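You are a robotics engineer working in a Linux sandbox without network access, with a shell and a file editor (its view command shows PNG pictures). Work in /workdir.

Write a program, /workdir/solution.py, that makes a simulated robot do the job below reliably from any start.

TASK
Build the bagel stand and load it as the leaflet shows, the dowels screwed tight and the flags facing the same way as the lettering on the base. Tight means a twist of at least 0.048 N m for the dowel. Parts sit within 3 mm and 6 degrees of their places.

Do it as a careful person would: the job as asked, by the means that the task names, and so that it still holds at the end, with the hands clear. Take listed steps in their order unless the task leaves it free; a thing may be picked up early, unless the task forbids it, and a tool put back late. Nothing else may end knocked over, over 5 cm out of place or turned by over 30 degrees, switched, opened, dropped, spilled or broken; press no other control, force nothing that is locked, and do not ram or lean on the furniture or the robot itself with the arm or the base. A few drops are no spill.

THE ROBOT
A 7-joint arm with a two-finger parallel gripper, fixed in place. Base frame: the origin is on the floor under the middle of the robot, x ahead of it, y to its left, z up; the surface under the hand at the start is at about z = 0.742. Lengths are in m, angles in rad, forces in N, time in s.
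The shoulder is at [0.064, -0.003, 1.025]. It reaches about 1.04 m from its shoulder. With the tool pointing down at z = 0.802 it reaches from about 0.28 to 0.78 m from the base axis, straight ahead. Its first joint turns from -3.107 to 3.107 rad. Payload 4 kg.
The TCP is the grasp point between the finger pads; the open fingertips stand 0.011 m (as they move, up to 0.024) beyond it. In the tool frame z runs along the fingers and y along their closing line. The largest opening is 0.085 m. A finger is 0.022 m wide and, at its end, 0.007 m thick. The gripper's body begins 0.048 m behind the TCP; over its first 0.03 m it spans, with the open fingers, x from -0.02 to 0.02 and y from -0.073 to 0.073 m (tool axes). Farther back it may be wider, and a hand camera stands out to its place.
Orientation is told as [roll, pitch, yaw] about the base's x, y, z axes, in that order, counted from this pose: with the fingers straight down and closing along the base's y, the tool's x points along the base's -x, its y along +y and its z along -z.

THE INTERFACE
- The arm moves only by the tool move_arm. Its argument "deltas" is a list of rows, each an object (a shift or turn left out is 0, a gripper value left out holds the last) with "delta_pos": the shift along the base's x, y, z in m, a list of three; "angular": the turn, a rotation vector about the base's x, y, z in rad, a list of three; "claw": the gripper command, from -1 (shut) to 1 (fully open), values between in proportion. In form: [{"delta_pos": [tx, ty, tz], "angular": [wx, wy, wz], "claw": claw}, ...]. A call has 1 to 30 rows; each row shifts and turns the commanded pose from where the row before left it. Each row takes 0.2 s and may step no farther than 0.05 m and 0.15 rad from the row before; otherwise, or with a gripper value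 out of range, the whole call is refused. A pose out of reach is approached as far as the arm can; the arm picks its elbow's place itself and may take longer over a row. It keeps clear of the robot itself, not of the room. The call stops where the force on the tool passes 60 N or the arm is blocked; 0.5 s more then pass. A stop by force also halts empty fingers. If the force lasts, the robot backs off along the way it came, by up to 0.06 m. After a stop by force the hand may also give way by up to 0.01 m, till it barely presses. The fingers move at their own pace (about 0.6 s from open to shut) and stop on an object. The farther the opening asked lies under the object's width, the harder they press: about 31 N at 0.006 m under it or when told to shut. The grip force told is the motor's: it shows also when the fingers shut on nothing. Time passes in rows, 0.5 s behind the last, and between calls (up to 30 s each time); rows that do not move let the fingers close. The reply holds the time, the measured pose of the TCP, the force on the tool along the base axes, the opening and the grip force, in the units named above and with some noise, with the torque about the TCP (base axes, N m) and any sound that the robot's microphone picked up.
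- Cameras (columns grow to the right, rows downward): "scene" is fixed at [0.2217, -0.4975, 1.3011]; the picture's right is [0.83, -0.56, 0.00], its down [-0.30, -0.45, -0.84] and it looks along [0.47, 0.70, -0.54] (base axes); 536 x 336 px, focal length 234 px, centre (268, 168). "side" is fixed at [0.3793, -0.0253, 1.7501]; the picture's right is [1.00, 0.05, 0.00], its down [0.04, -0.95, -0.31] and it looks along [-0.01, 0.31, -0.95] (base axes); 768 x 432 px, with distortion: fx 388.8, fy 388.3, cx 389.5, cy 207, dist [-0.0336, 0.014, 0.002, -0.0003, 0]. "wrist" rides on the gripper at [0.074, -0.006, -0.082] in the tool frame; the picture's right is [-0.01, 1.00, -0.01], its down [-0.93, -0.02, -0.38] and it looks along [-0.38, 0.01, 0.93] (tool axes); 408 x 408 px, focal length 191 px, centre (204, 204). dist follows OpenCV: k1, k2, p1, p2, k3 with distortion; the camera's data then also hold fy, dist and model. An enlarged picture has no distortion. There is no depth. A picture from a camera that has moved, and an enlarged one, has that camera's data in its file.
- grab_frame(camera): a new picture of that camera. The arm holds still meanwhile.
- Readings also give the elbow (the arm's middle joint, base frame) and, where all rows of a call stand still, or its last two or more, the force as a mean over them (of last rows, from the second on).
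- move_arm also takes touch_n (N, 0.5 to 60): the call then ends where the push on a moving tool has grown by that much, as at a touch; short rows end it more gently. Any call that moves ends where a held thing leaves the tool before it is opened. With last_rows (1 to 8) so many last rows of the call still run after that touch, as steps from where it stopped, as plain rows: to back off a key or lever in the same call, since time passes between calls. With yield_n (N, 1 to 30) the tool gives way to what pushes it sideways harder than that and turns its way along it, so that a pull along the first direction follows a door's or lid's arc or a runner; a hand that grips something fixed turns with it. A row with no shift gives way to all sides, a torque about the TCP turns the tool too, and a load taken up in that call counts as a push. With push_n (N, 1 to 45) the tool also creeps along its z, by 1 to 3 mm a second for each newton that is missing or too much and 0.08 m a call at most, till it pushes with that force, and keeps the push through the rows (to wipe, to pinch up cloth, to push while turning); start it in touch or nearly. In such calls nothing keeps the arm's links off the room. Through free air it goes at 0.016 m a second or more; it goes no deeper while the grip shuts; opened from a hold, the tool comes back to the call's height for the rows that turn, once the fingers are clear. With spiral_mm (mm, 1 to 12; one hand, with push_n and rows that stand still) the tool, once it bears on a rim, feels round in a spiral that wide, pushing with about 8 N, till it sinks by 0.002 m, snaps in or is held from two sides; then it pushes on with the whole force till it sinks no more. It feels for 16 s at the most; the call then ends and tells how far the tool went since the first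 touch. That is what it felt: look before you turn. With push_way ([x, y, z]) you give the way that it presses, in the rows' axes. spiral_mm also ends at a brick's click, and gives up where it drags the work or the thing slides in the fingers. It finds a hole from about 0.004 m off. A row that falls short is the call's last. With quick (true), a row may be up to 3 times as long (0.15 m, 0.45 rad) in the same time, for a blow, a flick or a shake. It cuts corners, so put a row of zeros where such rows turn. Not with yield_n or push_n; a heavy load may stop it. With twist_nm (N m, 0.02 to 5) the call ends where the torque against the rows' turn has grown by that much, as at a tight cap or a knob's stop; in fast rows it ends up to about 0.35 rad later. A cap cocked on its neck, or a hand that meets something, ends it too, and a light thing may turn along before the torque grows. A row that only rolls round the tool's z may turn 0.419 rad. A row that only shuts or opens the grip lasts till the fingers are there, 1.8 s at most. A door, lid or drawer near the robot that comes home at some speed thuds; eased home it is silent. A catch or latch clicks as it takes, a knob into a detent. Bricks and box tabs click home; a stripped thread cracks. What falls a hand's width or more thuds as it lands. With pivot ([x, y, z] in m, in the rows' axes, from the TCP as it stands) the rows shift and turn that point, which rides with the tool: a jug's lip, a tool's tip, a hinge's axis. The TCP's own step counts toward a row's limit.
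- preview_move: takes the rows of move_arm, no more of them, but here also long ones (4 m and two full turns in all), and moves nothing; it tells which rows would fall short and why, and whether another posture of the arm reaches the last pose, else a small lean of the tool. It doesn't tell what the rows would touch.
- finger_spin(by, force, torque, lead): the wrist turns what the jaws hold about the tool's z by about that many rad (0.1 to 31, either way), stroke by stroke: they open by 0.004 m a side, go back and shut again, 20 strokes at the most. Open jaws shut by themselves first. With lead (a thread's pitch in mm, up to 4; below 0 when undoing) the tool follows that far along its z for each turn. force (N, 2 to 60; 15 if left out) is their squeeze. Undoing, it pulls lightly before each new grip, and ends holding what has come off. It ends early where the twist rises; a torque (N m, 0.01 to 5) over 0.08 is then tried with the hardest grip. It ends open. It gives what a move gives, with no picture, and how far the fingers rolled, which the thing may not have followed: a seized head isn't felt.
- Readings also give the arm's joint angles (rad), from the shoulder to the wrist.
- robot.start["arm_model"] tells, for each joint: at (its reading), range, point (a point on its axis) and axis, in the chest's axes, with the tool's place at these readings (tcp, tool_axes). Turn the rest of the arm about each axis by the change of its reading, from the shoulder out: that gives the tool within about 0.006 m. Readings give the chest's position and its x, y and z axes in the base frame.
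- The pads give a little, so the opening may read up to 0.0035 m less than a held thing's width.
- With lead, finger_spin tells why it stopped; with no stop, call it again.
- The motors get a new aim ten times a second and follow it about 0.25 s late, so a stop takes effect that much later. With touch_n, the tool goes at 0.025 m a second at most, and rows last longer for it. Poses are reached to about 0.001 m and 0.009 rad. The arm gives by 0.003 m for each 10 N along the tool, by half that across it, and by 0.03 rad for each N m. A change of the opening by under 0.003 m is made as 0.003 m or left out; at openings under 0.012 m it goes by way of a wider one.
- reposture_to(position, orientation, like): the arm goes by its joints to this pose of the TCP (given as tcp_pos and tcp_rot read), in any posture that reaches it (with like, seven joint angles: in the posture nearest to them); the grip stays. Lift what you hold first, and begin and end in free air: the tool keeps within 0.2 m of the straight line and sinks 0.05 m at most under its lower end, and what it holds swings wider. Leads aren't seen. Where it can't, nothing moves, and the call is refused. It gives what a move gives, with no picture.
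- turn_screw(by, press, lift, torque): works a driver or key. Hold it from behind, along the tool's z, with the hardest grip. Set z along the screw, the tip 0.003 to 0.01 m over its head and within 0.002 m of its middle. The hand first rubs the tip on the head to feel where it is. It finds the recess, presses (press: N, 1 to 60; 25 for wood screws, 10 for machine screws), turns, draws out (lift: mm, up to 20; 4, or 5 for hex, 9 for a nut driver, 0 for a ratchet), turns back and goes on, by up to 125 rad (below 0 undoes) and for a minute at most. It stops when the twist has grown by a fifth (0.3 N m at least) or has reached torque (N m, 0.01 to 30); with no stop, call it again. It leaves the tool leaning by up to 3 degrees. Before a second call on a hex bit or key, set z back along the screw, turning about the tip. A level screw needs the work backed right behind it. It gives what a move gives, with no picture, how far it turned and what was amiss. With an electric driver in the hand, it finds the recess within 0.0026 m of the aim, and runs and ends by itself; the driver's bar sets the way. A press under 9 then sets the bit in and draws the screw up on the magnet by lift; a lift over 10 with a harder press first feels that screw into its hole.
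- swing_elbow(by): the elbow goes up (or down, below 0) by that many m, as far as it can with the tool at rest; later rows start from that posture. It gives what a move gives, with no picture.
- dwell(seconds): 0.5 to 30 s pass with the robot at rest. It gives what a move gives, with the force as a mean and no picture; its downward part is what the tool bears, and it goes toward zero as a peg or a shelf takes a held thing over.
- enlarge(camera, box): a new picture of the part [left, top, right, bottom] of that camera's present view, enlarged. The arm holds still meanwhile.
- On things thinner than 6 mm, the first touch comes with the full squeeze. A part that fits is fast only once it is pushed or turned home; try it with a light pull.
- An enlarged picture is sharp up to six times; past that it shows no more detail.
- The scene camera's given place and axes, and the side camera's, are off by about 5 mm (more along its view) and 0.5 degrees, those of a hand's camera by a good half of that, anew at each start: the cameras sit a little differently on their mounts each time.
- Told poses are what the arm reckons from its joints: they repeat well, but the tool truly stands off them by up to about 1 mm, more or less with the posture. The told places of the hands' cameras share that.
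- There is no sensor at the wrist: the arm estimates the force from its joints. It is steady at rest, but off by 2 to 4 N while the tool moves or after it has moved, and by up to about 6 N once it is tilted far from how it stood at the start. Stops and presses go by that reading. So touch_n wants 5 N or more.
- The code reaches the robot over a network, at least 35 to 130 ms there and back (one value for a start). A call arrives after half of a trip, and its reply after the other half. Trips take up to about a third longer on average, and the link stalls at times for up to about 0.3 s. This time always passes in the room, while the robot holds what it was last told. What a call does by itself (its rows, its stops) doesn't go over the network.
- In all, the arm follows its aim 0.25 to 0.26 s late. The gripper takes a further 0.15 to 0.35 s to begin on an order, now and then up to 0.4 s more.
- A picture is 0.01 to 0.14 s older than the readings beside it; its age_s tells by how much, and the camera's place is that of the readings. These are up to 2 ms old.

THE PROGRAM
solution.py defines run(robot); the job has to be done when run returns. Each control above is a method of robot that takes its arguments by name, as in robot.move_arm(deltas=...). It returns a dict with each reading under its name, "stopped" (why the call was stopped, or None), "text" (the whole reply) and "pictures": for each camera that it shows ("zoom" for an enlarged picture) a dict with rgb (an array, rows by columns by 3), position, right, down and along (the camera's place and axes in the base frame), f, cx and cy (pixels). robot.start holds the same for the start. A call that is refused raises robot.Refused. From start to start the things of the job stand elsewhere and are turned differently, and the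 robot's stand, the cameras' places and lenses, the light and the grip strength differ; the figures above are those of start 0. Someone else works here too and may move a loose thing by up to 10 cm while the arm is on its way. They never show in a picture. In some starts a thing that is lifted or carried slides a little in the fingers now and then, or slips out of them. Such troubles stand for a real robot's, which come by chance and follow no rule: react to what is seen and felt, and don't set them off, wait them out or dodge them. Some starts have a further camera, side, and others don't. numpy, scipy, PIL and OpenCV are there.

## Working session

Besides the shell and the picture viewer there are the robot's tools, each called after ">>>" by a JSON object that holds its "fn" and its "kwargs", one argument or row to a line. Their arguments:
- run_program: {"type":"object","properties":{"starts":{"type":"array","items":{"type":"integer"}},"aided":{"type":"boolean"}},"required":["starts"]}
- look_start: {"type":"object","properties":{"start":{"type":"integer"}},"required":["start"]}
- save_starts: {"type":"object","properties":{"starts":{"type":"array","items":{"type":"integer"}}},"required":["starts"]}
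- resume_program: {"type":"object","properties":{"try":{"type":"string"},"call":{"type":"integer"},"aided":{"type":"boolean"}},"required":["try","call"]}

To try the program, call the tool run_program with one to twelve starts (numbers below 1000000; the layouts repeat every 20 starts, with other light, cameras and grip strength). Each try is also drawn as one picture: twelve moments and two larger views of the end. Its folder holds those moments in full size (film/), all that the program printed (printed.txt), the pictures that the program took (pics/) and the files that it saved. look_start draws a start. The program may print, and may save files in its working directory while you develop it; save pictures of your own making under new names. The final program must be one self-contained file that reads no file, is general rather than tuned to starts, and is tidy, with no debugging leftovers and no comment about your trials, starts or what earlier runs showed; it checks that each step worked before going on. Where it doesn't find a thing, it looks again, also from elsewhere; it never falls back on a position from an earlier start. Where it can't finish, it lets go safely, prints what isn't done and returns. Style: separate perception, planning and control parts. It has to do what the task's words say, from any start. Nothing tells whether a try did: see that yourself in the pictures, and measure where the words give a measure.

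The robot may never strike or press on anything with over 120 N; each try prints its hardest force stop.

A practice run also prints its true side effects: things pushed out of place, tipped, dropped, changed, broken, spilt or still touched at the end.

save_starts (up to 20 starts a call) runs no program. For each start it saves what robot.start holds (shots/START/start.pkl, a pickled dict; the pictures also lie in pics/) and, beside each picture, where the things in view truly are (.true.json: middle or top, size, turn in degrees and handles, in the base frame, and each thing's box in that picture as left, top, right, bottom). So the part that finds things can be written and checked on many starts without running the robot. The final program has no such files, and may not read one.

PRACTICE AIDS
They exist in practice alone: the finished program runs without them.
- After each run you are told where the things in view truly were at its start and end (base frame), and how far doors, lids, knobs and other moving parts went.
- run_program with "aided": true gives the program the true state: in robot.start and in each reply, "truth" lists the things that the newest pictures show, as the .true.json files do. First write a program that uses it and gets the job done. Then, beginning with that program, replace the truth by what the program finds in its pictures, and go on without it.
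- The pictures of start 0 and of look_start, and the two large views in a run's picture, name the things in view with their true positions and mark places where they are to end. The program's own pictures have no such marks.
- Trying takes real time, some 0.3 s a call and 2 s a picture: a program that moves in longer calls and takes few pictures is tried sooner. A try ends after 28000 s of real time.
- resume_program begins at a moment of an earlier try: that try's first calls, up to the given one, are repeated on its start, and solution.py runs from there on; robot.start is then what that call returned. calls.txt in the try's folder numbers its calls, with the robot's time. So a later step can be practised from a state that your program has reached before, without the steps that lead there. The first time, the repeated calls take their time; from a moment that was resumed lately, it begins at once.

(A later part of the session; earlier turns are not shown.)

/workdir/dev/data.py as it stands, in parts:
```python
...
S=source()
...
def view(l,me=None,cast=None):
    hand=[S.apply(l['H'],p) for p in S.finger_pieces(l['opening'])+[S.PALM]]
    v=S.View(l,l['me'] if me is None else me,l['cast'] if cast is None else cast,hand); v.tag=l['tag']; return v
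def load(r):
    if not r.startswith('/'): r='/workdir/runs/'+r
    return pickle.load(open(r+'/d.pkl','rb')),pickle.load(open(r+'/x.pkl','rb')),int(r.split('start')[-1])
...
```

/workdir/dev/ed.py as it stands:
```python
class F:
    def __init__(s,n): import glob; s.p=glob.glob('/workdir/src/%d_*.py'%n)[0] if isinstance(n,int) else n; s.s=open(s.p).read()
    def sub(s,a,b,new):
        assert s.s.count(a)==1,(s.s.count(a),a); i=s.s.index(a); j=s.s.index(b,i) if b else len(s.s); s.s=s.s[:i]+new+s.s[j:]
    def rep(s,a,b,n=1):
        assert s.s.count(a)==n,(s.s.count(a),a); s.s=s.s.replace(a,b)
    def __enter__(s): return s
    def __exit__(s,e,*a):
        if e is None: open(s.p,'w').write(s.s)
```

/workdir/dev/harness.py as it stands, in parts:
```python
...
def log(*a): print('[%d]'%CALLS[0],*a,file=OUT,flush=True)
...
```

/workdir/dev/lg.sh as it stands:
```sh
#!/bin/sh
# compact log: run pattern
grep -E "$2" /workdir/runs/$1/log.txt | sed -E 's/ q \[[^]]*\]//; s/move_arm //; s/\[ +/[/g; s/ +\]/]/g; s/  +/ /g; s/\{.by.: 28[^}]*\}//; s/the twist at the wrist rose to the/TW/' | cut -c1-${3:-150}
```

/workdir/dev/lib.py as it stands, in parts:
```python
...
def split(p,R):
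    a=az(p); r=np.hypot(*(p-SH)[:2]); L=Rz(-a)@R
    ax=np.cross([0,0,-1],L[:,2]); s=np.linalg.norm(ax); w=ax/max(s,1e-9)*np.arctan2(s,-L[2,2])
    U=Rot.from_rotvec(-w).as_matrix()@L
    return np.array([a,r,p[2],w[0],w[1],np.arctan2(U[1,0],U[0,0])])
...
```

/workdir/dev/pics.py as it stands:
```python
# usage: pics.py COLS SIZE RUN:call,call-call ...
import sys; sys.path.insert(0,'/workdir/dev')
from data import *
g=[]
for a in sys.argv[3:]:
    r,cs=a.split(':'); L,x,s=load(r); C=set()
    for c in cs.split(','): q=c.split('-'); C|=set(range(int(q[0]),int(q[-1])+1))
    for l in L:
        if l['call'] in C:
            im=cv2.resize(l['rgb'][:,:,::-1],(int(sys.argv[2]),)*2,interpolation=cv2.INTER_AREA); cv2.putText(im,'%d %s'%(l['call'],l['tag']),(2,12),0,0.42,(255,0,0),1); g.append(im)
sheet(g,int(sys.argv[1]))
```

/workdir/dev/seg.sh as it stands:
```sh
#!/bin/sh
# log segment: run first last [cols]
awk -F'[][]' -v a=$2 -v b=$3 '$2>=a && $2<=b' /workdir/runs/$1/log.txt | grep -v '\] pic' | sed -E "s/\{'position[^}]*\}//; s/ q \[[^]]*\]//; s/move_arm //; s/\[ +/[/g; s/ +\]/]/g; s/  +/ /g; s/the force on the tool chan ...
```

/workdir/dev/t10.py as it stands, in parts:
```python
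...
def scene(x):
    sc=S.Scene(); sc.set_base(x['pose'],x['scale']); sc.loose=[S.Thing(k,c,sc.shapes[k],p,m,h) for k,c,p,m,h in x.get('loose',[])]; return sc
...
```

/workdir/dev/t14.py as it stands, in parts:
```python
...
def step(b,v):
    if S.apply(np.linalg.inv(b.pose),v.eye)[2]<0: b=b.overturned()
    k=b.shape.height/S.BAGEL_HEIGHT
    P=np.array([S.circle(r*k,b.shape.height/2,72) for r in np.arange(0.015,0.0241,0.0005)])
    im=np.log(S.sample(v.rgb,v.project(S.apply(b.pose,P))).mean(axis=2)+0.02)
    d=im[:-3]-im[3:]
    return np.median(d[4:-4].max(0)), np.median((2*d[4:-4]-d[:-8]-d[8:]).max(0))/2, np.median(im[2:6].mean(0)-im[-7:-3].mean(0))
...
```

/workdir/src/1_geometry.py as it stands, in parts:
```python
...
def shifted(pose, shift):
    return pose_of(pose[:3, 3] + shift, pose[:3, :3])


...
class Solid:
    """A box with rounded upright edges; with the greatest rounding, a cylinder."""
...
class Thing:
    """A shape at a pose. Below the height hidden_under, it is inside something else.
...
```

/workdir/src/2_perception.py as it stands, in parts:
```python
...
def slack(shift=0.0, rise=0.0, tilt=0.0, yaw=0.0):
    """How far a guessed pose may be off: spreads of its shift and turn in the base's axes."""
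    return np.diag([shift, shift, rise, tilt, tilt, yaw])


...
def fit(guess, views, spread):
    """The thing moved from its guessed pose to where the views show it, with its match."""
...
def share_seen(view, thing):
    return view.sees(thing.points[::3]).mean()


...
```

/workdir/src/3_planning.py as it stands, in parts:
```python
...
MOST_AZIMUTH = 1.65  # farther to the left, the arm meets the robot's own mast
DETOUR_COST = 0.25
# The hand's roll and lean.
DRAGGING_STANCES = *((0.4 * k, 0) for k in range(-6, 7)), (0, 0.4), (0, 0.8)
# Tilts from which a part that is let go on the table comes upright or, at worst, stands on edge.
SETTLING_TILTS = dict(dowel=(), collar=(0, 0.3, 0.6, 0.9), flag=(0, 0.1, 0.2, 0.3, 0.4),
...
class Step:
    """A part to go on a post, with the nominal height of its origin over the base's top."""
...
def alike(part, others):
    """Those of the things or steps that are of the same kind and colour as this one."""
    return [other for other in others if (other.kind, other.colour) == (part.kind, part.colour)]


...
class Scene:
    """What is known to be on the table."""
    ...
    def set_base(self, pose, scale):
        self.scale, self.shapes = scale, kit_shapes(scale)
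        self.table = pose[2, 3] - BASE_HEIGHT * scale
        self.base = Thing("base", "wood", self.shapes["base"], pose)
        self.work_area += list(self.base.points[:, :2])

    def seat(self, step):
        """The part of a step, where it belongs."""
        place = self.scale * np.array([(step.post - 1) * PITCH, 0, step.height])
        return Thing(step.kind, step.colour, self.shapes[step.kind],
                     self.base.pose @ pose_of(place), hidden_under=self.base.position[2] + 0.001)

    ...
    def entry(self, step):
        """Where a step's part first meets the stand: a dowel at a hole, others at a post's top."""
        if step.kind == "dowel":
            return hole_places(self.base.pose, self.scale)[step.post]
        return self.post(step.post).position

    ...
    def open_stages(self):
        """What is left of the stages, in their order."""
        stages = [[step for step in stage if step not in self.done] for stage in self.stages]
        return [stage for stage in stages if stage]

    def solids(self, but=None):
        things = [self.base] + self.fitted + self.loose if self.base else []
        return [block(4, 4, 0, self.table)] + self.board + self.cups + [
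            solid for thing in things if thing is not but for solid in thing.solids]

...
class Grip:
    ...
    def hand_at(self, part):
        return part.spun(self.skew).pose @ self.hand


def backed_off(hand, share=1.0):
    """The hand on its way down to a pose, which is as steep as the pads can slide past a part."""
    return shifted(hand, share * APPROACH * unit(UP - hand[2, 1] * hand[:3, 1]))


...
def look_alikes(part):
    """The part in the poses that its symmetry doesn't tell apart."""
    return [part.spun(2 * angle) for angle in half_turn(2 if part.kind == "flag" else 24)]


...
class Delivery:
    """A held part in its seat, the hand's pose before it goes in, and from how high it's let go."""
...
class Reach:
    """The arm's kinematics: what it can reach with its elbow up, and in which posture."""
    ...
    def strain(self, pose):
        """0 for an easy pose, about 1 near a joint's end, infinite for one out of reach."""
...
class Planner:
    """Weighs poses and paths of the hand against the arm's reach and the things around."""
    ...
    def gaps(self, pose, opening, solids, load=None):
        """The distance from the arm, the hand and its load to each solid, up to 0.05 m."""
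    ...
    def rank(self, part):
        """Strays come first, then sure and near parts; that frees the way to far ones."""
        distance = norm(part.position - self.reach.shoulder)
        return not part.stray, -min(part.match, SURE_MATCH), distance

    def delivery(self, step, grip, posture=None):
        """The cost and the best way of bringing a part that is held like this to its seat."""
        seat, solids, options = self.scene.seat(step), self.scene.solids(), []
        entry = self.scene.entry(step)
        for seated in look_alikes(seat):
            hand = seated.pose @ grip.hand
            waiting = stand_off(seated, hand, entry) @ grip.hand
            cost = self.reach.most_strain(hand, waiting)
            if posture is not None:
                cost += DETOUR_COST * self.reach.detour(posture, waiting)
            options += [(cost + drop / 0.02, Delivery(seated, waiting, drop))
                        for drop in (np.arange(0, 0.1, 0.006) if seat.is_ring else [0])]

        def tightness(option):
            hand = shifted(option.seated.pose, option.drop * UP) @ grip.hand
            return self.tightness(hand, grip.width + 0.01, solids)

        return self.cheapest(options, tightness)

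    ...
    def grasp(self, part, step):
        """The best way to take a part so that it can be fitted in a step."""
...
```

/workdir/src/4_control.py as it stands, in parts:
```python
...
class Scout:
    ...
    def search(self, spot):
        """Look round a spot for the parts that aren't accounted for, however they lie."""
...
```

>>> {"fn": "run_program", "kwargs": {
  "starts": [63,64,65,70,71,72]
}}

```text
start 63: the program ran to its end; ended at 1661 s after 708 calls; force stops 0; side effects: none; picture: runs/049_start63/film.png
truly, at the start (base frame, m): collar middle [0.683, 0.342, 0.739], turned -19.0 degrees; plain mini bagel middle [0.468, 0.236, 0.742], turned -167.0 degrees; plain mini bagel middle [0.303, 0.37, 0.742], turned -121.0 degrees; plain mini bagel middle [0.214, 0.479, 0.742], turned 19.0 degrees; plain flag middle [0.545, 0.596, 0.756], turned -96.0 degrees; collar middle [0.447, 0.622, 0.739], turned 12.0 degrees; cocoa mini bagel middle [0.159, 0.569, 0.742], turned -71.0 degrees; cocoa mini bagel middle [0.823, 0.405, 0.742], turned 69.0 degrees; green tea flag middle [0.603, 0.329, 0.756], turned 1.0 degrees; collar middle [0.405, 0.281, 0.739], turned -72.0 degrees; green tea mini bagel middle [0.603, 0.481, 0.742], turned -102.0 degrees; green tea mini bagel middle [0.077, 0.53, 0.742], turned -44.0 degrees; green tea mini bagel middle [0.645, 0.212, 0.742], turned -90.0 degrees; cocoa flag middle [0.79, 0.468, 0.756], turned 123.0 degrees; dowel middle [0.251, 0.646, 0.806], turned -113.0 degrees; dowel middle [0.294, 0.628, 0.806], turned -113.0 degrees
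truly, at the end (base frame, m): collar middle [0.421, 0.44, 0.767], turned -85.0 degrees; plain mini bagel middle [0.367, 0.505, 0.807], turned -126.0 degrees; plain mini bagel middle [0.367, 0.504, 0.785], turned 175.0 degrees; plain mini bagel middle [0.366, 0.504, 0.829], turned 27.0 degrees; plain flag middle [0.366, 0.504, 0.894], turned -49.0 degrees; collar middle [0.477, 0.376, 0.767], turned 24.0 degrees; cocoa mini bagel middle [0.421, 0.44, 0.785], turned -134.0 degrees; cocoa mini bagel middle [0.422, 0.441, 0.807], turned 48.0 degrees; green tea flag middle [0.422, 0.44, 0.894], turned -49.0 degrees; collar middle [0.367, 0.504, 0.767], turned -15.0 degrees; green tea mini bagel middle [0.476, 0.376, 0.829], turned -89.0 degrees; green tea mini bagel middle [0.476, 0.376, 0.785], turned -108.0 degrees; green tea mini bagel middle [0.475, 0.378, 0.807], turned -65.0 degrees; cocoa flag middle [0.477, 0.376, 0.894], turned 131.0 degrees; dowel middle [0.477, 0.376, 0.817], turned 84.0 degrees; dowel middle [0.366, 0.504, 0.817], turned 133.0 degrees
The stand is built and loaded.
done 17 cpu 72 [555] STRAIGHTEN bagel 0.90; [627] STRAIGHTEN bagel 0.87

start 64: the program ran to its end; ended at 1655 s after 708 calls; force stops 0; side effects: none; picture: runs/049_start64/film.png
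truly, at the start (base frame, m): collar middle [0.22, 0.518, 0.748], turned -107.0 degrees; plain mini bagel middle [0.322, 0.379, 0.751], turned 86.0 degrees; plain mini bagel middle [0.134, 0.556, 0.751], turned 140.0 degrees; plain mini bagel middle [0.219, 0.418, 0.751], turned -154.0 degrees; plain flag middle [0.502, 0.312, 0.765], turned 39.0 degrees; collar middle [0.504, 0.104, 0.748], turned 134.0 degrees; cocoa mini bagel middle [0.373, 0.229, 0.751], turned -122.0 degrees; cocoa mini bagel middle [0.182, 0.615, 0.751], turned -120.0 degrees; green tea flag middle [0.719, 0.424, 0.765], turned 141.0 degrees; collar middle [0.632, 0.34, 0.748], turned -180.0 degrees; green tea mini bagel middle [0.543, 0.442, 0.751], turned -170.0 degrees; green tea mini bagel middle [0.268, 0.652, 0.751], turned 20.0 degrees; green tea mini bagel middle [0.495, 0.231, 0.751], turned 177.0 degrees; cocoa flag middle [0.333, 0.291, 0.765], turned 119.0 degrees; dowel middle [0.346, 0.726, 0.816], turned -151.0 degrees; dowel middle [0.373, 0.684, 0.816], turned -151.0 degrees
truly, at the end (base frame, m): collar middle [0.411, 0.457, 0.776], turned -156.0 degrees; plain mini bagel middle [0.356, 0.522, 0.817], turned 126.0 degrees; plain mini bagel middle [0.356, 0.521, 0.839], turned 120.0 degrees; plain mini bagel middle [0.356, 0.523, 0.795], turned 125.0 degrees; plain flag middle [0.356, 0.523, 0.905], turned 130.0 degrees; collar middle [0.356, 0.523, 0.776], turned -155.0 degrees; cocoa mini bagel middle [0.412, 0.457, 0.795], turned 174.0 degrees; cocoa mini bagel middle [0.412, 0.456, 0.817], turned -156.0 degrees; green tea flag middle [0.411, 0.457, 0.905], turned 130.0 degrees; collar middle [0.465, 0.391, 0.776], turned -170.0 degrees; green tea mini bagel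 middle [0.466, 0.39, 0.817], turned -146.0 degrees; green tea mini bagel middle [0.467, 0.391, 0.839], turned -1.0 degrees; green tea mini bagel middle [0.466, 0.393, 0.795], turned 155.0 degrees; cocoa flag middle [0.466, 0.391, 0.905], turned 130.0 degrees; dowel middle [0.466, 0.391, 0.827], turned -66.0 degrees; dowel middle [0.411, 0.457, 0.827], turned -5.0 degrees
The stand is built and loaded.
done 17 cpu 75

start 65: the program ran to its end; ended at 1859 s after 866 calls; force stops 0; side effects: none; picture: runs/049_start65/film.png
truly, at the start (base frame, m): collar middle [0.45, 0.659, 0.757], turned -4.0 degrees; plain mini bagel middle [0.518, 0.48, 0.76], turned -102.0 degrees; plain mini bagel middle [0.255, 0.386, 0.76], turned -125.0 degrees; plain mini bagel middle [0.619, 0.374, 0.76], turned -13.0 degrees; plain flag middle [0.741, 0.229, 0.774], turned -1.0 degrees; collar middle [0.338, 0.273, 0.757], turned -39.0 degrees; cocoa mini bagel middle [0.514, 0.119, 0.76], turned 165.0 degrees; cocoa mini bagel middle [0.649, 0.215, 0.76], turned -67.0 degrees; green tea flag middle [0.83, 0.223, 0.774], turned -31.0 degrees; collar middle [0.489, 0.196, 0.757], turned 122.0 degrees; green tea mini bagel middle [0.681, 0.044, 0.76], turned 117.0 degrees; green tea mini bagel middle [0.752, 0.164, 0.76], turned -172.0 degrees; green tea mini bagel middle [0.344, 0.415, 0.76], turned -108.0 degrees; cocoa flag middle [0.705, 0.299, 0.774], turned 99.0 degrees; dowel middle [0.343, 0.614, 0.825], turned -116.0 degrees; dowel middle [0.39, 0.59, 0.825], turned -116.0 degrees
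truly, at the end (base frame, m): collar middle [0.582, 0.278, 0.786], turned -27.0 degrees; plain mini bagel middle [0.456, 0.392, 0.826], turned -114.0 degrees; plain mini bagel middle [0.455, 0.393, 0.804], turned 138.0 degrees; plain mini bagel middle [0.454, 0.393, 0.848], turned -23.0 degrees; plain flag middle [0.455, 0.393, 0.914], turned -43.0 degrees; collar middle [0.455, 0.392, 0.786], turned 26.0 degrees; cocoa mini bagel middle [0.519, 0.335, 0.804], turned -117.0 degrees; cocoa mini bagel middle [0.518, 0.337, 0.826], turned -124.0 degrees; green tea flag middle [0.519, 0.335, 0.914], turned -42.0 degrees; collar middle [0.518, 0.335, 0.786], turned -177.0 degrees; green tea mini bagel middle [0.581, 0.278, 0.826], turned 177.0 degrees; green tea mini bagel middle [0.582, 0.279, 0.848], turned -168.0 degrees; green tea mini bagel middle [0.581, 0.279, 0.804], turned -92.0 degrees; cocoa flag middle [0.582, 0.278, 0.914], turned 138.0 degrees; dowel middle [0.518, 0.335, 0.836], turned 44.0 degrees; dowel middle [0.455, 0.392, 0.836], turned 92.0 degrees
The stand is built and loaded.
done 17 cpu 123 [269] SETBACK grasp the part is no longer where it was; [571] STRAIGHTEN bagel 0.93; [724] line_up the held thing left the tool; the comman  [('heard', 'thud')]; [724] SETBACK go the arm stopped on its way (the held thing left the tool; the commanded pose is now the measured one); [807] REARRANGE flag True; [830] REARRANGE flag True

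start 70: the program ran to its end; ended at 1642 s after 671 calls; force stops 0; side effects: none; picture: runs/049_start70/film.png
truly, at the start (base frame, m): collar middle [0.35, 0.356, 0.741], turned 41.0 degrees; plain mini bagel middle [0.575, 0.141, 0.745], turned -59.0 degrees; plain mini bagel middle [0.482, 0.098, 0.745], turned 19.0 degrees; plain mini bagel middle [0.297, 0.458, 0.745], turned 111.0 degrees; plain flag middle [0.819, 0.279, 0.76], turned -20.0 degrees; collar middle [0.353, 0.244, 0.741], turned -130.0 degrees; cocoa mini bagel middle [0.204, 0.459, 0.745], turned -102.0 degrees; cocoa mini bagel middle [0.369, 0.531, 0.745], turned 28.0 degrees; green tea flag middle [0.734, 0.226, 0.76], turned -58.0 degrees; collar middle [0.426, 0.174, 0.741], turned -144.0 degrees; green tea mini bagel middle [0.535, -0.022, 0.745], turned 50.0 degrees; green tea mini bagel middle [0.239, 0.554, 0.745], turned 27.0 degrees; green tea mini bagel middle [0.661, 0.079, 0.745], turned 14.0 degrees; cocoa flag middle [0.523, 0.481, 0.76], turned 19.0 degrees; dowel middle [0.412, 0.668, 0.815], turned -129.0 degrees; dowel middle [0.458, 0.636, 0.815], turned -129.0 degrees
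truly, at the end (base frame, m): collar middle [0.557, 0.287, 0.772], turned -20.0 degrees; plain mini bagel middle [0.434, 0.426, 0.839], turned -49.0 degrees; plain mini bagel middle [0.433, 0.426, 0.792], turned 0.0 degrees; plain mini bagel middle [0.434, 0.427, 0.816], turned 78.0 degrees; plain flag middle [0.434, 0.426, 0.911], turned -49.0 degrees; collar middle [0.434, 0.426, 0.772], turned 167.0 degrees; cocoa mini bagel middle [0.495, 0.357, 0.792], turned -166.0 degrees; cocoa mini bagel middle [0.496, 0.357, 0.816], turned 26.0 degrees; green tea flag middle [0.495, 0.356, 0.911], turned -49.0 degrees; collar middle [0.495, 0.356, 0.772], turned -71.0 degrees; green tea mini bagel middle [0.558, 0.287, 0.792], turned 137.0 degrees; green tea mini bagel middle [0.556, 0.287, 0.816], turned -41.0 degrees; green tea mini bagel middle [0.557, 0.287, 0.839], turned 70.0 degrees; cocoa flag middle [0.557, 0.287, 0.911], turned -49.0 degrees; dowel middle [0.557, 0.287, 0.827], turned 12.0 degrees; dowel middle [0.495, 0.356, 0.827], turned 71.0 degrees
The stand is built and loaded.
done 17 cpu 77

start 71: the program ran to its end; ended at 1623 s after 749 calls; force stops 0; side effects: none; picture: runs/049_start71/film.png
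truly, at the start (base frame, m): collar middle [0.446, 0.195, 0.746], turned -9.0 degrees; plain mini bagel middle [0.106, 0.465, 0.749], turned 117.0 degrees; plain mini bagel middle [0.192, 0.536, 0.749], turned 108.0 degrees; plain mini bagel middle [0.582, 0.248, 0.749], turned 129.0 degrees; plain flag middle [0.493, 0.423, 0.763], turned -142.0 degrees; collar middle [0.298, 0.269, 0.746], turned -137.0 degrees; cocoa mini bagel middle [0.152, 0.388, 0.749], turned 175.0 degrees; cocoa mini bagel middle [0.462, 0.503, 0.749], turned 80.0 degrees; green tea flag middle [0.788, 0.44, 0.763], turned 18.0 degrees; collar middle [0.547, 0.145, 0.746], turned -107.0 degrees; green tea mini bagel middle [0.377, 0.239, 0.749], turned 91.0 degrees; green tea mini bagel middle [-0.007, 0.494, 0.749], turned 46.0 degrees; green tea mini bagel middle [0.349, 0.557, 0.749], turned 34.0 degrees; cocoa flag middle [0.406, 0.139, 0.763], turned -21.0 degrees; dowel middle [0.209, 0.691, 0.813], turned -147.0 degrees; dowel middle [0.237, 0.647, 0.813], turned -147.0 degrees
truly, at the end (base frame, m): collar middle [0.401, 0.364, 0.774], turned -31.0 degrees; plain mini bagel middle [0.334, 0.416, 0.792], turned 21.0 degrees; plain mini bagel middle [0.334, 0.416, 0.814], turned 57.0 degrees; plain mini bagel middle [0.333, 0.415, 0.836], turned 148.0 degrees; plain flag middle [0.333, 0.416, 0.901], turned -34.0 degrees; collar middle [0.333, 0.416, 0.774], turned -100.0 degrees; cocoa mini bagel middle [0.401, 0.364, 0.792], turned 92.0 degrees; cocoa mini bagel middle [0.401, 0.364, 0.814], turned 74.0 degrees; green tea flag middle [0.401, 0.363, 0.901], turned -37.0 degrees; collar middle [0.467, 0.312, 0.774], turned -40.0 degrees; green tea mini bagel middle [0.467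, 0.313, 0.792], turned 171.0 degrees; green tea mini bagel middle [0.466, 0.312, 0.814], turned -20.0 degrees; green tea mini bagel middle [0.466, 0.313, 0.836], turned -3.0 degrees; cocoa flag middle [0.467, 0.312, 0.901], turned -38.0 degrees; dowel middle [0.467, 0.312, 0.824], turned -172.0 degrees; dowel middle [0.4, 0.364, 0.824], turned -174.0 degrees
The stand is built and loaded.
done 17 cpu 83 [556] STRAIGHTEN bagel 0.95; [618] STRAIGHTEN bagel 0.98

start 72: the program ran to its end; ended at 1561 s after 643 calls; force stops 0; side effects: none; picture: runs/049_start72/film.png
truly, at the start (base frame, m): collar middle [0.537, 0.178, 0.754], turned 81.0 degrees; plain mini bagel middle [0.663, 0.243, 0.758], turned 124.0 degrees; plain mini bagel middle [0.456, 0.529, 0.758], turned -119.0 degrees; plain mini bagel middle [0.293, 0.515, 0.758], turned 125.0 degrees; plain flag middle [0.708, 0.339, 0.772], turned 1.0 degrees; collar middle [0.284, 0.322, 0.754], turned -133.0 degrees; cocoa mini bagel middle [0.63, 0.112, 0.758], turned -61.0 degrees; cocoa mini bagel middle [0.4, 0.245, 0.758], turned -18.0 degrees; green tea flag middle [0.792, 0.236, 0.772], turned 135.0 degrees; collar middle [0.477, 0.108, 0.754], turned -86.0 degrees; green tea mini bagel middle [0.232, 0.577, 0.758], turned -163.0 degrees; green tea mini bagel middle [0.559, 0.048, 0.758], turned 116.0 degrees; green tea mini bagel middle [0.384, 0.693, 0.758], turned 157.0 degrees; cocoa flag middle [0.487, 0.457, 0.772], turned 141.0 degrees; dowel middle [0.281, 0.662, 0.825], turned -140.0 degrees; dowel middle [0.293, 0.616, 0.825], turned -127.0 degrees
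truly, at the end (base frame, m): collar middle [0.516, 0.343, 0.784], turned 106.0 degrees; plain mini bagel middle [0.348, 0.405, 0.826], turned 120.0 degrees; plain mini bagel middle [0.347, 0.404, 0.849], turned -142.0 degrees; plain mini bagel middle [0.348, 0.404, 0.803], turned 76.0 degrees; plain flag middle [0.348, 0.403, 0.918], turned -20.0 degrees; collar middle [0.348, 0.403, 0.784], turned 147.0 degrees; cocoa mini bagel middle [0.432, 0.374, 0.826], turned -7.0 degrees; cocoa mini bagel middle [0.432, 0.374, 0.803], turned -38.0 degrees; green tea flag middle [0.431, 0.373, 0.918], turned 160.0 degrees; collar middle [0.432, 0.374, 0.784], turned -71.0 degrees; green tea mini bagel middle [0.516, 0.344, 0.826], turned -153.0 degrees; green tea mini bagel middle [0.516, 0.344, 0.803], turned -146.0 degrees; green tea mini bagel middle [0.516, 0.344, 0.849], turned 137.0 degrees; cocoa flag middle [0.516, 0.343, 0.918], turned 162.0 degrees; dowel middle [0.516, 0.343, 0.837], turned 79.0 degrees; dowel middle [0.432, 0.373, 0.837], turned 95.0 degrees
The stand is built and loaded.
done 17 cpu 85
```

```bash
cd /workdir; dev/lg.sh 049_start63 'MISFIT|fit inspect bagel|STRAIGHTEN' | grep -E 'lime|STRA'; echo; dev/lg.sh 049_start64 'MISFIT|fit inspect bagel|STRAIGHTEN' | grep -E 'fit'; cat dev/truth.py; ls runs/049_start63
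```

```text
[344] fit inspect bagel lime m 1.00 d [-0.2 0.1 0.2] rot [0.6 -0.1 0.] [0.4768 0.3764 0.7859]
[344] MISFIT lime bagel on the right 0.10
[460] fit inspect bagel lime m 1.00 d [1.1 0.4 -0.1] rot [0.8 1.2 -0.] [0.4781 0.3767 0.8072]
[460] MISFIT lime bagel on the right 0.39
[555] NOTE STRAIGHTEN bagel 0.90
[597] fit inspect bagel lime m 1.00 d [-2. 1.7 0.2] rot [-0.1 0.8 -0.] [0.475 0.3779 0.829]
[597] MISFIT lime bagel on the right 0.87
[627] NOTE STRAIGHTEN bagel 0.87
[632] fit inspect bagel lime m 1.00 d [-0.6 -0.5 0.2] rot [0.2 0.4 0.] [0.4764 0.3758 0.8289]
[632] MISFIT lime bagel on the right 0.26

[303] fit inspect bagel brown m 1.00 d [0.8 0.3 0.2] rot [1. -1.3 -0.] [0.4114 0.4571 0.7955]
[350] fit inspect bagel golden m 1.00 d [-0. 0.4 -0.] rot [1.3 1.1 -0.] [0.3554 0.5228 0.7953]
[392] fit inspect bagel lime m 1.00 d [0.3 1.1 0.2] rot [1. 1.3 -0.] [0.466 0.3924 0.7955]
[439] fit inspect bagel golden m 1.00 d [-0. 0.8 0.] rot [1.6 1.2 -0.] [0.3554 0.5232 0.8172]
[489] fit inspect bagel brown m 1.00 d [1.4 -0.5 -1.] rot [1.1 -0.9 -0.] [0.4119 0.4563 0.8162]
[535] fit inspect bagel lime m 1.00 d [0.5 -1.1 0.3] rot [0.1 -0.2 0.] [0.4663 0.3902 0.8175]
[585] fit inspect bagel golden m 1.00 d [-0.5 -1.3 -0.1] rot [0.5 1. 0.] [0.3549 0.521 0.839]
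[635] fit inspect bagel lime m 1.00 d [1.1 -0.3 0.1] rot [0.9 0.5 0.] [0.4669 0.391 0.8392]
import json,glob,numpy as np
def truth(s):
    T={}
    for f in glob.glob(f'/workdir/shots/{s}/pics/*.true.json'):
        for t in json.load(open(f))['things']: T[(t['name'],tuple(t['centre']))]=t
    return list(T.values())
if __name__=='__main__':
  for s in range(20):
    T=truth(s)
    r=lambda n:sorted(round(float(np.hypot(t['centre'][0]-0.06,t['centre'][1])),2) for t in T if any(k in t['name'] for k in n))
    P=np.array([t['centre'][:2] for t in T if t['name']!='dowel']); D=np.linalg.norm(P[:,None]-P,axis=2)+np.eye(len(P))
    print(s,r(['dowel']),r(['flag']),r(['bagel','collar'])[:1],r(['bagel','collar'])[-3:],D.min().round(3))
calls.txt
d.pkl
film
film.png
log.txt
pics
printed.txt
solution.py
x.pkl
```

```bash
cd /workdir && dev/seg.sh 049_start63 578 632 150 | grep -vE 'squeeze_softly|reposture'
```

```text
[578] SOFT 0.0547 1.7
[578] CHOSE bagel lime [0.6028 0.4807 0.7425] m 1.00 tilt 0.00 lean 0.30 w 0.055 op 0.069 skew 0.0
[579] take 7 t1439 [0.6036 0.4794 0.8055] F [-0.2 -0.9 -0.1] op 0.0547 1.6N 
[580] line_up 6 t1441 [0.6028 0.4792 0.9312] F [1.5 0.4 0.5] op 0.0547 1.2N 
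[582] line_up 2 t1445 [0.4614 0.3315 0.9247] F [-1.5 -0.6 1.] op 0.0547 1.8N 
[583] fit measure_load bagel lime m 1.00 d [0.5 -0.8 -0.2] rot [-0.1 0. 0.] [0.4623 0.332 0.9111]
[583] fit sight_entry dowel beech m 1.00 d [-0.2 -0.3 0.] rot [0. 0. 0.] [0.4768 0.376 0.8863]
[583] entry [-0.2 -0.3 0.]
[584] poise 4 t1447 [0.4756 0.3756 0.9227] F [0.3 -0.3 0.] op 0.0547 1.9N 
[585] fit measure_load bagel lime m 1.00 d [-0.2 -0.2 0.1] rot [0.1 -0. 0.] [0.4765 0.3761 0.9092]
[586] poise 2 t1448 [0.4764 0.375 0.9244] F [-1.2 0.3 1.1] op 0.0547 1.4N 
[587] poise 2 t1449 [0.4759 0.3757 0.9234] F [0.4 -0.3 0.2] op 0.0547 1.8N 
[588] thread_on 22 {'touch_n': 6} t1454 [0.4757 0.376 0.8926] F [-1. -1. 0.7] op 0.0547 1.7N 
[589] thread_on 9 {'touch_n': 9} t1456 [0.4766 0.3753 0.8553] F [-0.1 -0.2 1.] op 0.0547 1.7N 
[590] thread_on 2 t1457 [0.4751 0.3758 0.8562] F [-0.2 -0.1 0.7] op 0.0547 1.6N 
[591] thread_on 2 t1458 [0.4764 0.3754 0.8552] F [0.3 1. 1.] op 0.0547 2.1N 
[592] let_go 2 t1459 [0.4764 0.3754 0.8551] F [0.2 -0.6 0.6] op 0.0631 0.0N 
[593] thread_on 5 t1461 [0.4765 0.3751 0.9312] F [0.4 -0.9 -1.] op 0.0631 0.1N 
[597] fit inspect dowel beech m 1.00 d [-0.5 -0.2 0.] rot [0. 0. 0.] [0.4764 0.376 0.8864]
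[597] fit inspect dowel beech m 1.00 d [-0.5 -0.2 -0.1] rot [0. 0. 0.] [0.4765 0.3761 0.8862]
[597] fit inspect bagel lime m 1.00 d [-2. 1.7 0.2] rot [-0.1 0.8 -0.] [0.475 0.3779 0.829]
[597] MISFIT lime bagel on the right 0.87
[598] grasp 2 t1473 [0.4787 0.1953 0.9615] F [-1.2 0. 1.7] op 0.0692 0.0N 
[600] grasp 3 t1477 [0.473 0.374 0.892] F [-0.4 -0.4 0.7] op 0.0692 0.0N 
[601] fit grasp bagel lime m 1.00 d [-0.2 0.2 -0.2] rot [-0. 0. -1.] [0.4748 0.3781 0.8288]
[602] grasp 2 t1478 [0.4725 0.3747 0.8832] F [-0.5 -1.9 -0.1] op 0.0692 0.1N 
[603] grasp 12 {'touch_n': 7} t1481 [0.4724 0.3747 0.8429] F [0.6 -1. 2.] op 0.0692 0.1N 
[622] SOFT 0.0521 1.9
[622] CHOSE bagel lime [0.475 0.3779 0.829] m 1.00 tilt 0.01 lean 0.65 w 0.055 op 0.069 skew 0.0
[623] straighten 2 {'touch_n': 7} t1506 [0.4742 0.3733 0.8424] F [1.1 -1.2 -0.6] op 0.0521 1.9N 
[624] straighten 2 t1508 [0.4747 0.3722 0.8434] F [0.9 -1.4 -0.1] op 0.0521 2.3N 
[625] straighten 2 t1508 [0.4742 0.3735 0.8436] F [2. -0.9 0.9] op 0.0521 1.9N 
[626] let_go 2 t1510 [0.4746 0.3734 0.8437] F [-0.8 -0.9 0.6] op 0.0638 0.0N 
[627] straighten 4 t1511 [0.4747 0.3734 0.8936] F [-0.7 -1.2 0.1] op 0.0638 0.0N 
[627] NOTE STRAIGHTEN bagel 0.87
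[628] inspect 4 t1513 [0.4743 0.3733 0.9539] F [-1.2 -0.4 0.1] op 0.0638 0.0N 
[632] fit inspect dowel beech m 1.00 d [-0.5 -0.4 0.1] rot [0. 0. 0.] [0.4765 0.3759 0.8864]
[632] fit inspect dowel beech m 1.00 d [-0.6 -0.4 -0.1] rot [0. 0. 0.] [0.4764 0.3759 0.8862]
[632] fit inspect bagel lime m 1.00 d [-0.6 -0.5 0.2] rot [0.2 0.4 0.] [0.4764 0.3758 0.8289]
[632] MISFIT lime bagel on the right 0.26
[632] STATE saved 14
```

```bash
cd /workdir && python3 dev/pics.py 4 330 049_start63:458-460,593-597,601,628-632,700-708
```

```text
(no output)
```

View /workdir/v/a.png

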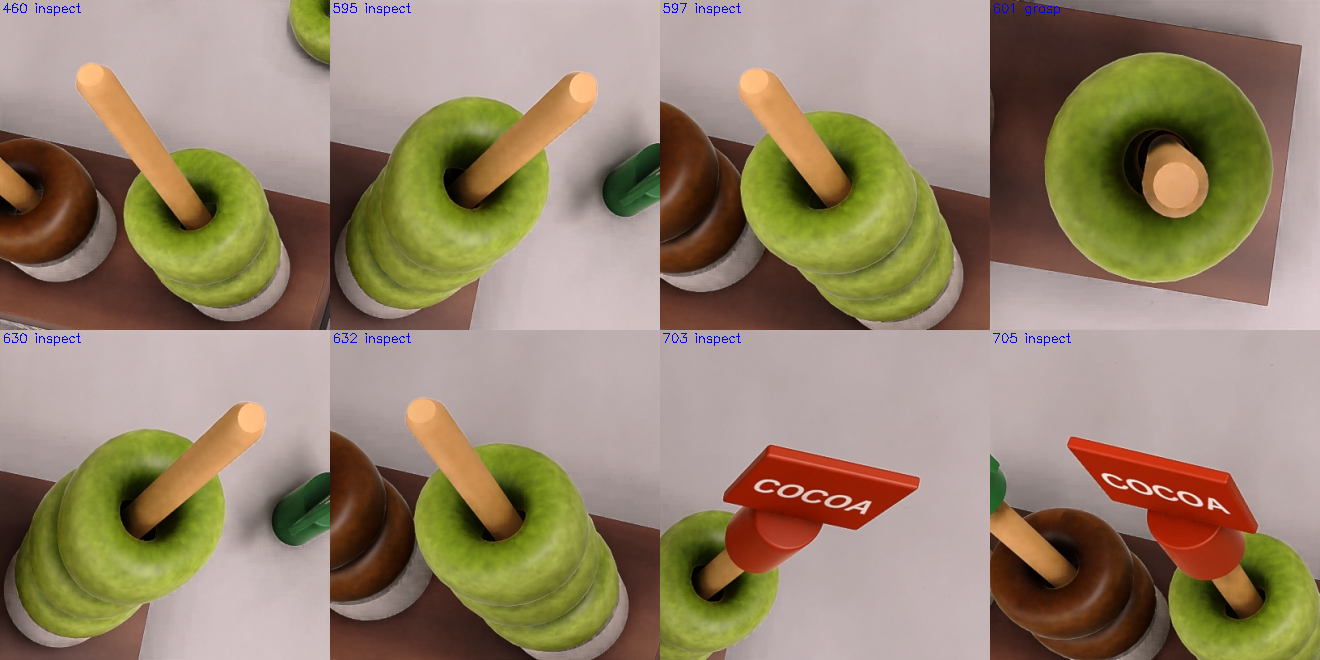

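```bash
cd /workdir && cat > dev/t33.py <<'EOF'
import sys,re,glob,numpy as np
num=lambda s:np.array([float(x) for x in s.split()])
R=[]
for r in sys.argv[1:]:
  for d in sorted(glob.glob('/workdir/runs/'+r+'*')):
    st=None
    for l in open(d+'/log.txt'):
        m=re.search(r'CHOSE bagel (\w+) \[(.*?)\].*lean (\S+)',l)
        if m and num(m[2])[2]<0.78: st=dict(c=m[1],p=num(m[2]),lean=float(m[3]))
        if not st: continue
        m=re.search(r' t\d+ \[(.*?)\]',l)
        if m: tcp=num(m[1])
        m=re.search(r'fit measure_load bagel.*\] \[([^\]]*)\]$',l)
        if m: st['off']=num(m[1])-tcp
        if 'let_go' in l and 'off' in st: st['rel']=tcp+st['off']
        m=re.search(r'fit inspect bagel.* d \[(.*?)\].*\] \[([^\]]*)\]$',l)
        if m and 'rel' in st:
            dd=num(m[1]); seat=num(m[2])-dd/1e3
            R.append((1e3*(st['rel']-seat)[2],np.hypot(*dd[:2]),st['lean'],d[-7:],st['c'],np.hypot(st['p'][0]-0.064,st['p'][1]),seat[2]-st['p'][2])); st=None
A=np.array([r[:3] for r in R])
for lo,hi in ((-5,4),(4,10),(10,20),(20,200)):
    k=(A[:,0]>lo)&(A[:,0]<=hi)
    if k.any(): print(lo,hi,k.sum(),np.percentile(A[k,1],[50,80,90,100]).round(1))
for r in sorted(R):
    if r[0]>4 or r[1]>1.8: print('drop %.0f off %.1f lean %.2f %s %s r %.2f h %.3f'%r)
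EOF
python3 dev/t33.py 048 049
```

```text
-5 4 48 [0.8 1.2 1.3 2.2]
4 10 15 [1.1 1.5 1.6 1.8]
10 20 12 [1.5 2.7 2.8 2.9]
20 200 5 [2.7 3.  3.2 3.4]
drop 1 off 2.2 lean 0.65 start56 golden r 0.60 h 0.066
drop 6 off 0.5 lean 0.65 start70 lime r 0.60 h 0.095
drop 7 off 1.5 lean 0.65 start64 brown r 0.63 h 0.066
drop 7 off 1.5 lean 0.65 start65 brown r 0.62 h 0.066
drop 7 off 0.2 lean 0.65 start70 golden r 0.53 h 0.095
drop 7 off 1.1 lean 0.65 start56 lime r 0.66 h 0.088
drop 7 off 0.8 lean 0.65 start70 brown r 0.61 h 0.071
drop 7 off 0.6 lean 0.65 start72 lime r 0.76 h 0.092
drop 7 off 1.8 lean 0.65 start63 brown r 0.86 h 0.065
drop 7 off 1.1 lean 0.65 start64 lime r 0.68 h 0.088
drop 7 off 0.6 lean 0.65 start62 lime r 0.49 h 0.088
drop 7 off 0.9 lean 0.65 start61 golden r 0.84 h 0.086
drop 8 off 0.4 lean 0.65 start61 brown r 0.48 h 0.065
drop 8 off 1.2 lean 0.65 start63 lime r 0.62 h 0.065
drop 8 off 1.4 lean 0.65 start65 lime r 0.71 h 0.088
drop 8 off 1.7 lean 0.65 start62 brown r 0.70 h 0.066
drop 13 off 2.6 lean 0.30 start63 lime r 0.72 h 0.086
drop 13 off 1.0 lean 0.00 start65 golden r 0.67 h 0.088
drop 13 off 0.9 lean 0.30 start61 lime r 0.57 h 0.086
drop 13 off 2.7 lean 0.30 start63 golden r 0.50 h 0.086
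drop 13 off 1.5 lean 0.30 start71 lime r 0.63 h 0.087
drop 13 off 1.4 lean 0.30 start64 golden r 0.56 h 0.087
drop 14 off 0.9 lean 0.30 start58 golden r 0.64 h 0.091
drop 14 off 2.9 lean 0.30 start71 golden r 0.58 h 0.086
drop 14 off 1.2 lean 0.30 start72 golden r 0.66 h 0.091
drop 14 off 0.4 lean 0.30 start62 golden r 0.60 h 0.088
drop 14 off 2.0 lean 0.30 start56 golden r 0.72 h 0.088
drop 20 off 2.9 lean 0.00 start58 lime r 0.56 h 0.091
drop 31 off 2.7 lean 0.30 start65 golden r 0.66 h 0.066
drop 32 off 2.8 lean 0.30 start71 brown r 0.64 h 0.065
drop 37 off 1.2 lean 0.00 start64 lime r 0.65 h 0.066
drop 38 off 1.8 lean 0.00 start56 brown r 0.65 h 0.066
drop 38 off 3.4 lean 0.00 start61 golden r 0.60 h 0.065
```

```bash
cd /workdir && cat > dev/t34.py <<'EOF'
import sys; sys.path.insert(0,'/workdir/dev')
from data import *
def scene_of(x,d):
    sc=S.Scene(); sc.set_base(d['pose'],d['scale'])
    sc.stages=[[S.Step(*s) for s in st] for st in d['stages']]; sc.done=[S.Step(*s) for s in d['done']]; sc.loose=[S.Thing(k,c,sc.shapes[k],p,m,h) for k,c,p,m,h in d['loose']]
    sc.board=[S.Solid(*s) for s in d['fix'][-2:]]; sc.cups=[S.Solid(*s) for s in d['cups']]; sc.work_area=d['area']
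    return sc,S.Planner(sc,S.Reach(x['start']),x['mount'])
if __name__=='__main__':
  D=[]
  for r in sorted(glob.glob('/workdir/runs/04[89]_start*')):
    x=pickle.load(open(r+'/x.pkl','rb'))
    for d in x['states'].values():
        sc,pl=scene_of(x,d)
        if not sc.open_stages or not sc.seat(sc.open_stages[0][0]).is_ring: continue
        needed={p:s for s in reversed(sc.open_stages[0]) for p in S.alike(s,sc.loose)}
        for p,s in sorted(needed.items(),key=lambda q:pl.rank(q[0])):
            plan=pl.grasp(p,s)
            if plan: break
        t,g=plan; c,de=pl.delivery(s,g); h=g.hand_at(t); hd=S.shifted(de.seated.pose,de.drop*S.UP)@g.hand
        g1=min(pl.gaps(S.backed_off(h,k),g.opening,sc.solids(but=p)[1:]).min() for k in (0,.5,1))
        g2=np.sort(pl.gaps(hd,g.width+0.01,sc.solids()))[:2]
        D.append((de.drop,g1,g2[0],g2[1],pl.reach.strain(h),pl.reach.strain(hd)))
        if de.drop>0.007 or g1<0.005 or max(D[-1][4:])>1.2: print(r[-7:],s,'h %.3f lean %.2f drop %.0f pick gap %.1f put gap %.1f %.1f strain %.1f %.1f op %.0f'%(s.height,g.lean,de.drop*1e3,g1*1e3,*(g2*1e3),*D[-1][4:],1e3*(g.opening-g.width)))
  D=np.array(D); print(np.unique(D[:,0],return_counts=True)); print(np.percentile(D[:,1:4]*1e3,[0,10,50],axis=0).round(1))
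EOF
python3 dev/t34.py; sed -i 's|options += \[(cost + drop / 0.02, Delivery|options += [(cost + drop / 0.004, Delivery|' src/3_planning.py; echo; python3 dev/t34.py
```

```text
start56 white collar on the left h 0.008 lean 0.65 drop 12 pick gap 33.2 put gap 7.7 14.5 strain 0.0 0.1 op 14
start56 white collar on the middle h 0.008 lean 0.65 drop 12 pick gap 13.7 put gap 7.7 14.5 strain 0.1 0.0 op 14
start56 white collar on the right h 0.008 lean 0.65 drop 12 pick gap 28.3 put gap 7.7 14.5 strain 0.1 0.0 op 14
start56 brown bagel on the middle h 0.051 lean 0.00 drop 36 pick gap 17.4 put gap 9.8 16.7 strain 0.1 0.2 op 14
start56 golden bagel on the left h 0.073 lean 0.30 drop 12 pick gap 13.2 put gap 10.5 17.2 strain 0.0 0.0 op 14
start58 white collar on the left h 0.008 lean 0.65 drop 18 pick gap 12.4 put gap 7.3 16.6 strain 0.1 0.0 op 14
start58 white collar on the middle h 0.008 lean 0.65 drop 18 pick gap 18.7 put gap 7.3 16.6 strain 0.0 0.0 op 14
start58 white collar on the right h 0.008 lean 0.65 drop 18 pick gap 29.9 put gap 7.3 16.6 strain 0.0 0.1 op 14
start58 lime bagel on the right h 0.073 lean 0.00 drop 18 pick gap 16.4 put gap 10.5 18.8 strain 0.0 0.1 op 14
start58 golden bagel on the left h 0.073 lean 0.30 drop 12 pick gap 13.9 put gap 7.2 17.5 strain 0.1 0.0 op 14
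start61 golden bagel on the left h 0.051 lean 0.00 drop 36 pick gap 10.7 put gap 11.6 15.9 strain 0.1 0.1 op 14
start61 lime bagel on the right h 0.073 lean 0.30 drop 12 pick gap 36.6 put gap 11.8 17.6 strain 0.0 0.0 op 14
start62 golden bagel on the left h 0.073 lean 0.30 drop 12 pick gap 16.4 put gap 10.3 17.6 strain 0.0 0.0 op 14
start63 golden bagel on the left h 0.073 lean 0.30 drop 12 pick gap 49.5 put gap 12.0 17.3 strain 0.0 0.0 op 14
start63 lime bagel on the right h 0.073 lean 0.30 drop 12 pick gap 50.0 put gap 12.0 17.3 strain 0.0 0.0 op 14
start64 lime bagel on the right h 0.051 lean 0.00 drop 36 pick gap 25.7 put gap 10.1 16.6 strain 0.1 0.1 op 14
start64 golden bagel on the left h 0.073 lean 0.30 drop 12 pick gap 50.0 put gap 10.7 17.3 strain 0.0 0.0 op 14
start65 golden bagel on the left h 0.051 lean 0.30 drop 30 pick gap 14.4 put gap 6.9 25.1 strain 0.0 0.0 op 14
start65 golden bagel on the left h 0.073 lean 0.00 drop 12 pick gap 22.7 put gap 8.0 16.3 strain 0.1 0.1 op 14
start70 white collar on the left h 0.008 lean 0.65 drop 18 pick gap 27.2 put gap 6.8 18.7 strain 0.3 0.0 op 14
start70 white collar on the middle h 0.008 lean 0.65 drop 18 pick gap 42.4 put gap 6.8 18.7 strain 0.2 0.0 op 14
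start70 white collar on the right h 0.008 lean 0.65 drop 18 pick gap 14.9 put gap 6.8 11.3 strain 0.1 0.0 op 14
start71 golden bagel on the left h 0.051 lean 0.65 drop 0 pick gap 4.8 put gap 6.7 7.7 strain 0.0 0.1 op 14
start71 brown bagel on the middle h 0.051 lean 0.30 drop 30 pick gap 16.1 put gap 8.2 17.8 strain 0.0 0.1 op 14
start71 golden bagel on the left h 0.073 lean 0.30 drop 12 pick gap 24.3 put gap 11.7 17.5 strain 0.0 0.0 op 14
start71 lime bagel on the right h 0.073 lean 0.30 drop 12 pick gap 17.4 put gap 11.7 17.5 strain 0.0 0.0 op 14
start72 white collar on the left h 0.008 lean 0.65 drop 12 pick gap 13.4 put gap 7.2 16.1 strain 0.6 0.1 op 14
start72 white collar on the middle h 0.008 lean 0.65 drop 12 pick gap 18.3 put gap 7.2 16.1 strain 0.3 0.0 op 14
start72 white collar on the right h 0.008 lean 0.65 drop 12 pick gap 27.5 put gap 7.2 16.1 strain 0.0 0.2 op 14
start72 golden bagel on the left h 0.073 lean 0.30 drop 12 pick gap 15.7 put gap 7.1 15.8 strain 0.0 0.0 op 14
(array([0.   , 0.006, 0.012, 0.018, 0.03 , 0.036]), array([49, 32, 17,  7,  2,  3]))
[[ 4.8  5.2  6.6]
 [10.6  6.3  7.5]
 [22.   7.5  9.9]]

start56 brown bagel on the middle h 0.051 lean 0.65 drop 0 pick gap 22.0 put gap 6.3 7.5 strain 1.4 0.0 op 14
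start58 white collar on the left h 0.008 lean 0.65 drop 12 pick gap 12.4 put gap 3.0 16.1 strain 0.1 0.0 op 14
start58 white collar on the middle h 0.008 lean 0.65 drop 12 pick gap 18.7 put gap 3.0 16.1 strain 0.0 0.1 op 14
start58 white collar on the right h 0.008 lean 0.65 drop 12 pick gap 29.9 put gap 3.0 16.1 strain 0.0 0.1 op 14
start61 golden bagel on the left h 0.051 lean 0.00 drop 30 pick gap 10.7 put gap 5.6 15.5 strain 0.1 0.1 op 14
start64 lime bagel on the right h 0.051 lean 0.00 drop 30 pick gap 25.7 put gap 4.1 16.3 strain 0.1 0.1 op 14
start70 white collar on the left h 0.008 lean 0.65 drop 12 pick gap 27.2 put gap 2.5 16.1 strain 0.3 0.0 op 14
start70 white collar on the middle h 0.008 lean 0.65 drop 12 pick gap 42.4 put gap 2.5 16.1 strain 0.2 0.0 op 14
start70 white collar on the right h 0.008 lean 0.65 drop 12 pick gap 14.9 put gap 2.5 11.3 strain 0.1 0.0 op 14
start71 golden bagel on the left h 0.051 lean 0.65 drop 0 pick gap 4.8 put gap 6.7 7.7 strain 0.0 0.1 op 14
(array([0.   , 0.006, 0.012, 0.03 ]), array([91, 11,  6,  2]))
[[ 4.8  2.   4. ]
 [10.   3.1  6.3]
 [21.9  6.5  8.3]]
```

```bash
cd /workdir && cat > /tmp/e.py <<'EOF'
import sys; sys.path.insert(0,'/workdir/dev')
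from ed import *
with F(3) as f:
    f.rep('''            options += [(cost + drop / 0.004, Delivery(seated, waiting, drop))
''','''            options += [(cost + drop * DROP_COSTS.get(step.kind, 0), Delivery(seated, waiting, drop))
''')
    f.rep('''DETOUR_COST = 0.25
''','''DETOUR_COST = 0.25
# Costs of letting a ring slide the last way down its post; a bagel has the play to land askew.
DROP_COSTS = dict(collar=50, bagel=170)
''')
    f.rep('''        entry = self.scene.entry(step)
        for seated in look_alikes(seat):''','''        entry, drop_cost = self.scene.entry(step), DROP_COSTS.get(step.kind, 0)
        for seated in look_alikes(seat):''')
    f.rep("drop * DROP_COSTS.get(step.kind, 0)","drop * drop_cost")
EOF
python3 /tmp/e.py; python3 dev/t34.py | grep -v collar; cat > dev/t35.py <<'EOF'
import sys; sys.path.insert(0,'/workdir/dev')
from t34 import *
L,x,s=load('049_start63'); d=[v for k,v in x['states'].items() if k==460][0]; sc,pl=scene_of(x,d); st=sc.done[-1]; seat=sc.seat(st); print(st)
g=[]
for l in L:
    if 457<=l['call']<=632:
        v=view(l)
        if S.share_seen(v,seat)>0.2:
            t=S.fit(seat,[v],S.slack(0.002)); print(l['call'],l['tag'],'%.2f %.2f'%(S.share_seen(v,seat),t.match),((t.position-seat.position)*1e3).round(1))
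EOF
python3 dev/t35.py; dev/lg.sh 049_start63 'CHOSE bagel'
```

```text
start56 brown bagel on the middle h 0.051 lean 0.65 drop 0 pick gap 22.0 put gap 6.3 7.5 strain 1.4 0.0 op 14
start61 golden bagel on the left h 0.051 lean 0.00 drop 30 pick gap 10.7 put gap 5.6 15.5 strain 0.1 0.1 op 14
start64 lime bagel on the right h 0.051 lean 0.00 drop 30 pick gap 25.7 put gap 4.1 16.3 strain 0.1 0.1 op 14
start65 golden bagel on the left h 0.073 lean 0.00 drop 12 pick gap 22.7 put gap 8.0 16.3 strain 0.1 0.1 op 14
start71 golden bagel on the left h 0.051 lean 0.65 drop 0 pick gap 4.8 put gap 6.7 7.7 strain 0.0 0.1 op 14
(array([0.   , 0.006, 0.012, 0.018, 0.03 ]), array([76, 19,  7,  6,  2]))
[[ 4.8  4.1  6.6]
 [10.   6.3  7.1]
 [21.9  6.8  8.8]]
lime bagel on the right
457 inspect 1.00 0.94 [0.4 0.  0. ]
460 inspect 1.00 0.91 [ 0.5 -0.   0. ]
486 line_up 0.73 0.78 [0.8 0.5 0. ]
498 inspect 0.70 1.00 [0.3 0.2 0. ]
583 line_up 0.90 1.00 [ 0.8 -0.   0. ]
585 measure_load 1.00 0.59 [0.8 0.1 0. ]
595 inspect 1.00 0.55 [-0.2 -0.1  0. ]
597 inspect 1.00 0.31 [-0.2 -0.3  0. ]
601 grasp 1.00 0.52 [-0.1 -2.   0. ]
630 inspect 1.00 0.30 [-1.6  2.   0. ]
632 inspect 1.00 0.50 [-2.   1.8  0. ]
[282] CHOSE bagel golden [0.3026 0.37 0.7427] m 1.00 tilt 0.00 lean 0.65 w 0.055 op 0.069 skew 0.0
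[325] CHOSE bagel lime [0.0767 0.5293 0.7426] m 1.00 tilt 0.00 lean 0.65 w 0.055 op 0.069 skew 0.0
[363] CHOSE bagel brown [0.1593 0.5685 0.7425] m 1.00 tilt 0.00 lean 0.65 w 0.055 op 0.069 skew 0.0
[403] CHOSE bagel golden [0.4673 0.2361 0.7427] m 1.00 tilt 0.00 lean 0.65 w 0.055 op 0.069 skew 0.0
[437] CHOSE bagel lime [0.6444 0.2121 0.7426] m 1.00 tilt 0.00 lean 0.65 w 0.055 op 0.069 skew 0.0
[481] CHOSE bagel brown [0.8229 0.4053 0.7425] m 1.00 tilt 0.00 lean 0.65 w 0.055 op 0.069 skew 0.0
[511] CHOSE bagel golden [0.2145 0.4796 0.7427] m 1.00 tilt 0.00 lean 0.30 w 0.055 op 0.069 skew 0.0
[550] CHOSE bagel golden [0.3655 0.5015 0.8287] m 1.00 tilt 0.06 lean 0.65 w 0.055 op 0.069 skew 0.0
[578] CHOSE bagel lime [0.6028 0.4807 0.7425] m 1.00 tilt 0.00 lean 0.30 w 0.055 op 0.069 skew 0.0
[622] CHOSE bagel lime [0.475 0.3779 0.829] m 1.00 tilt 0.01 lean 0.65 w 0.055 op 0.069 skew 0.0
```

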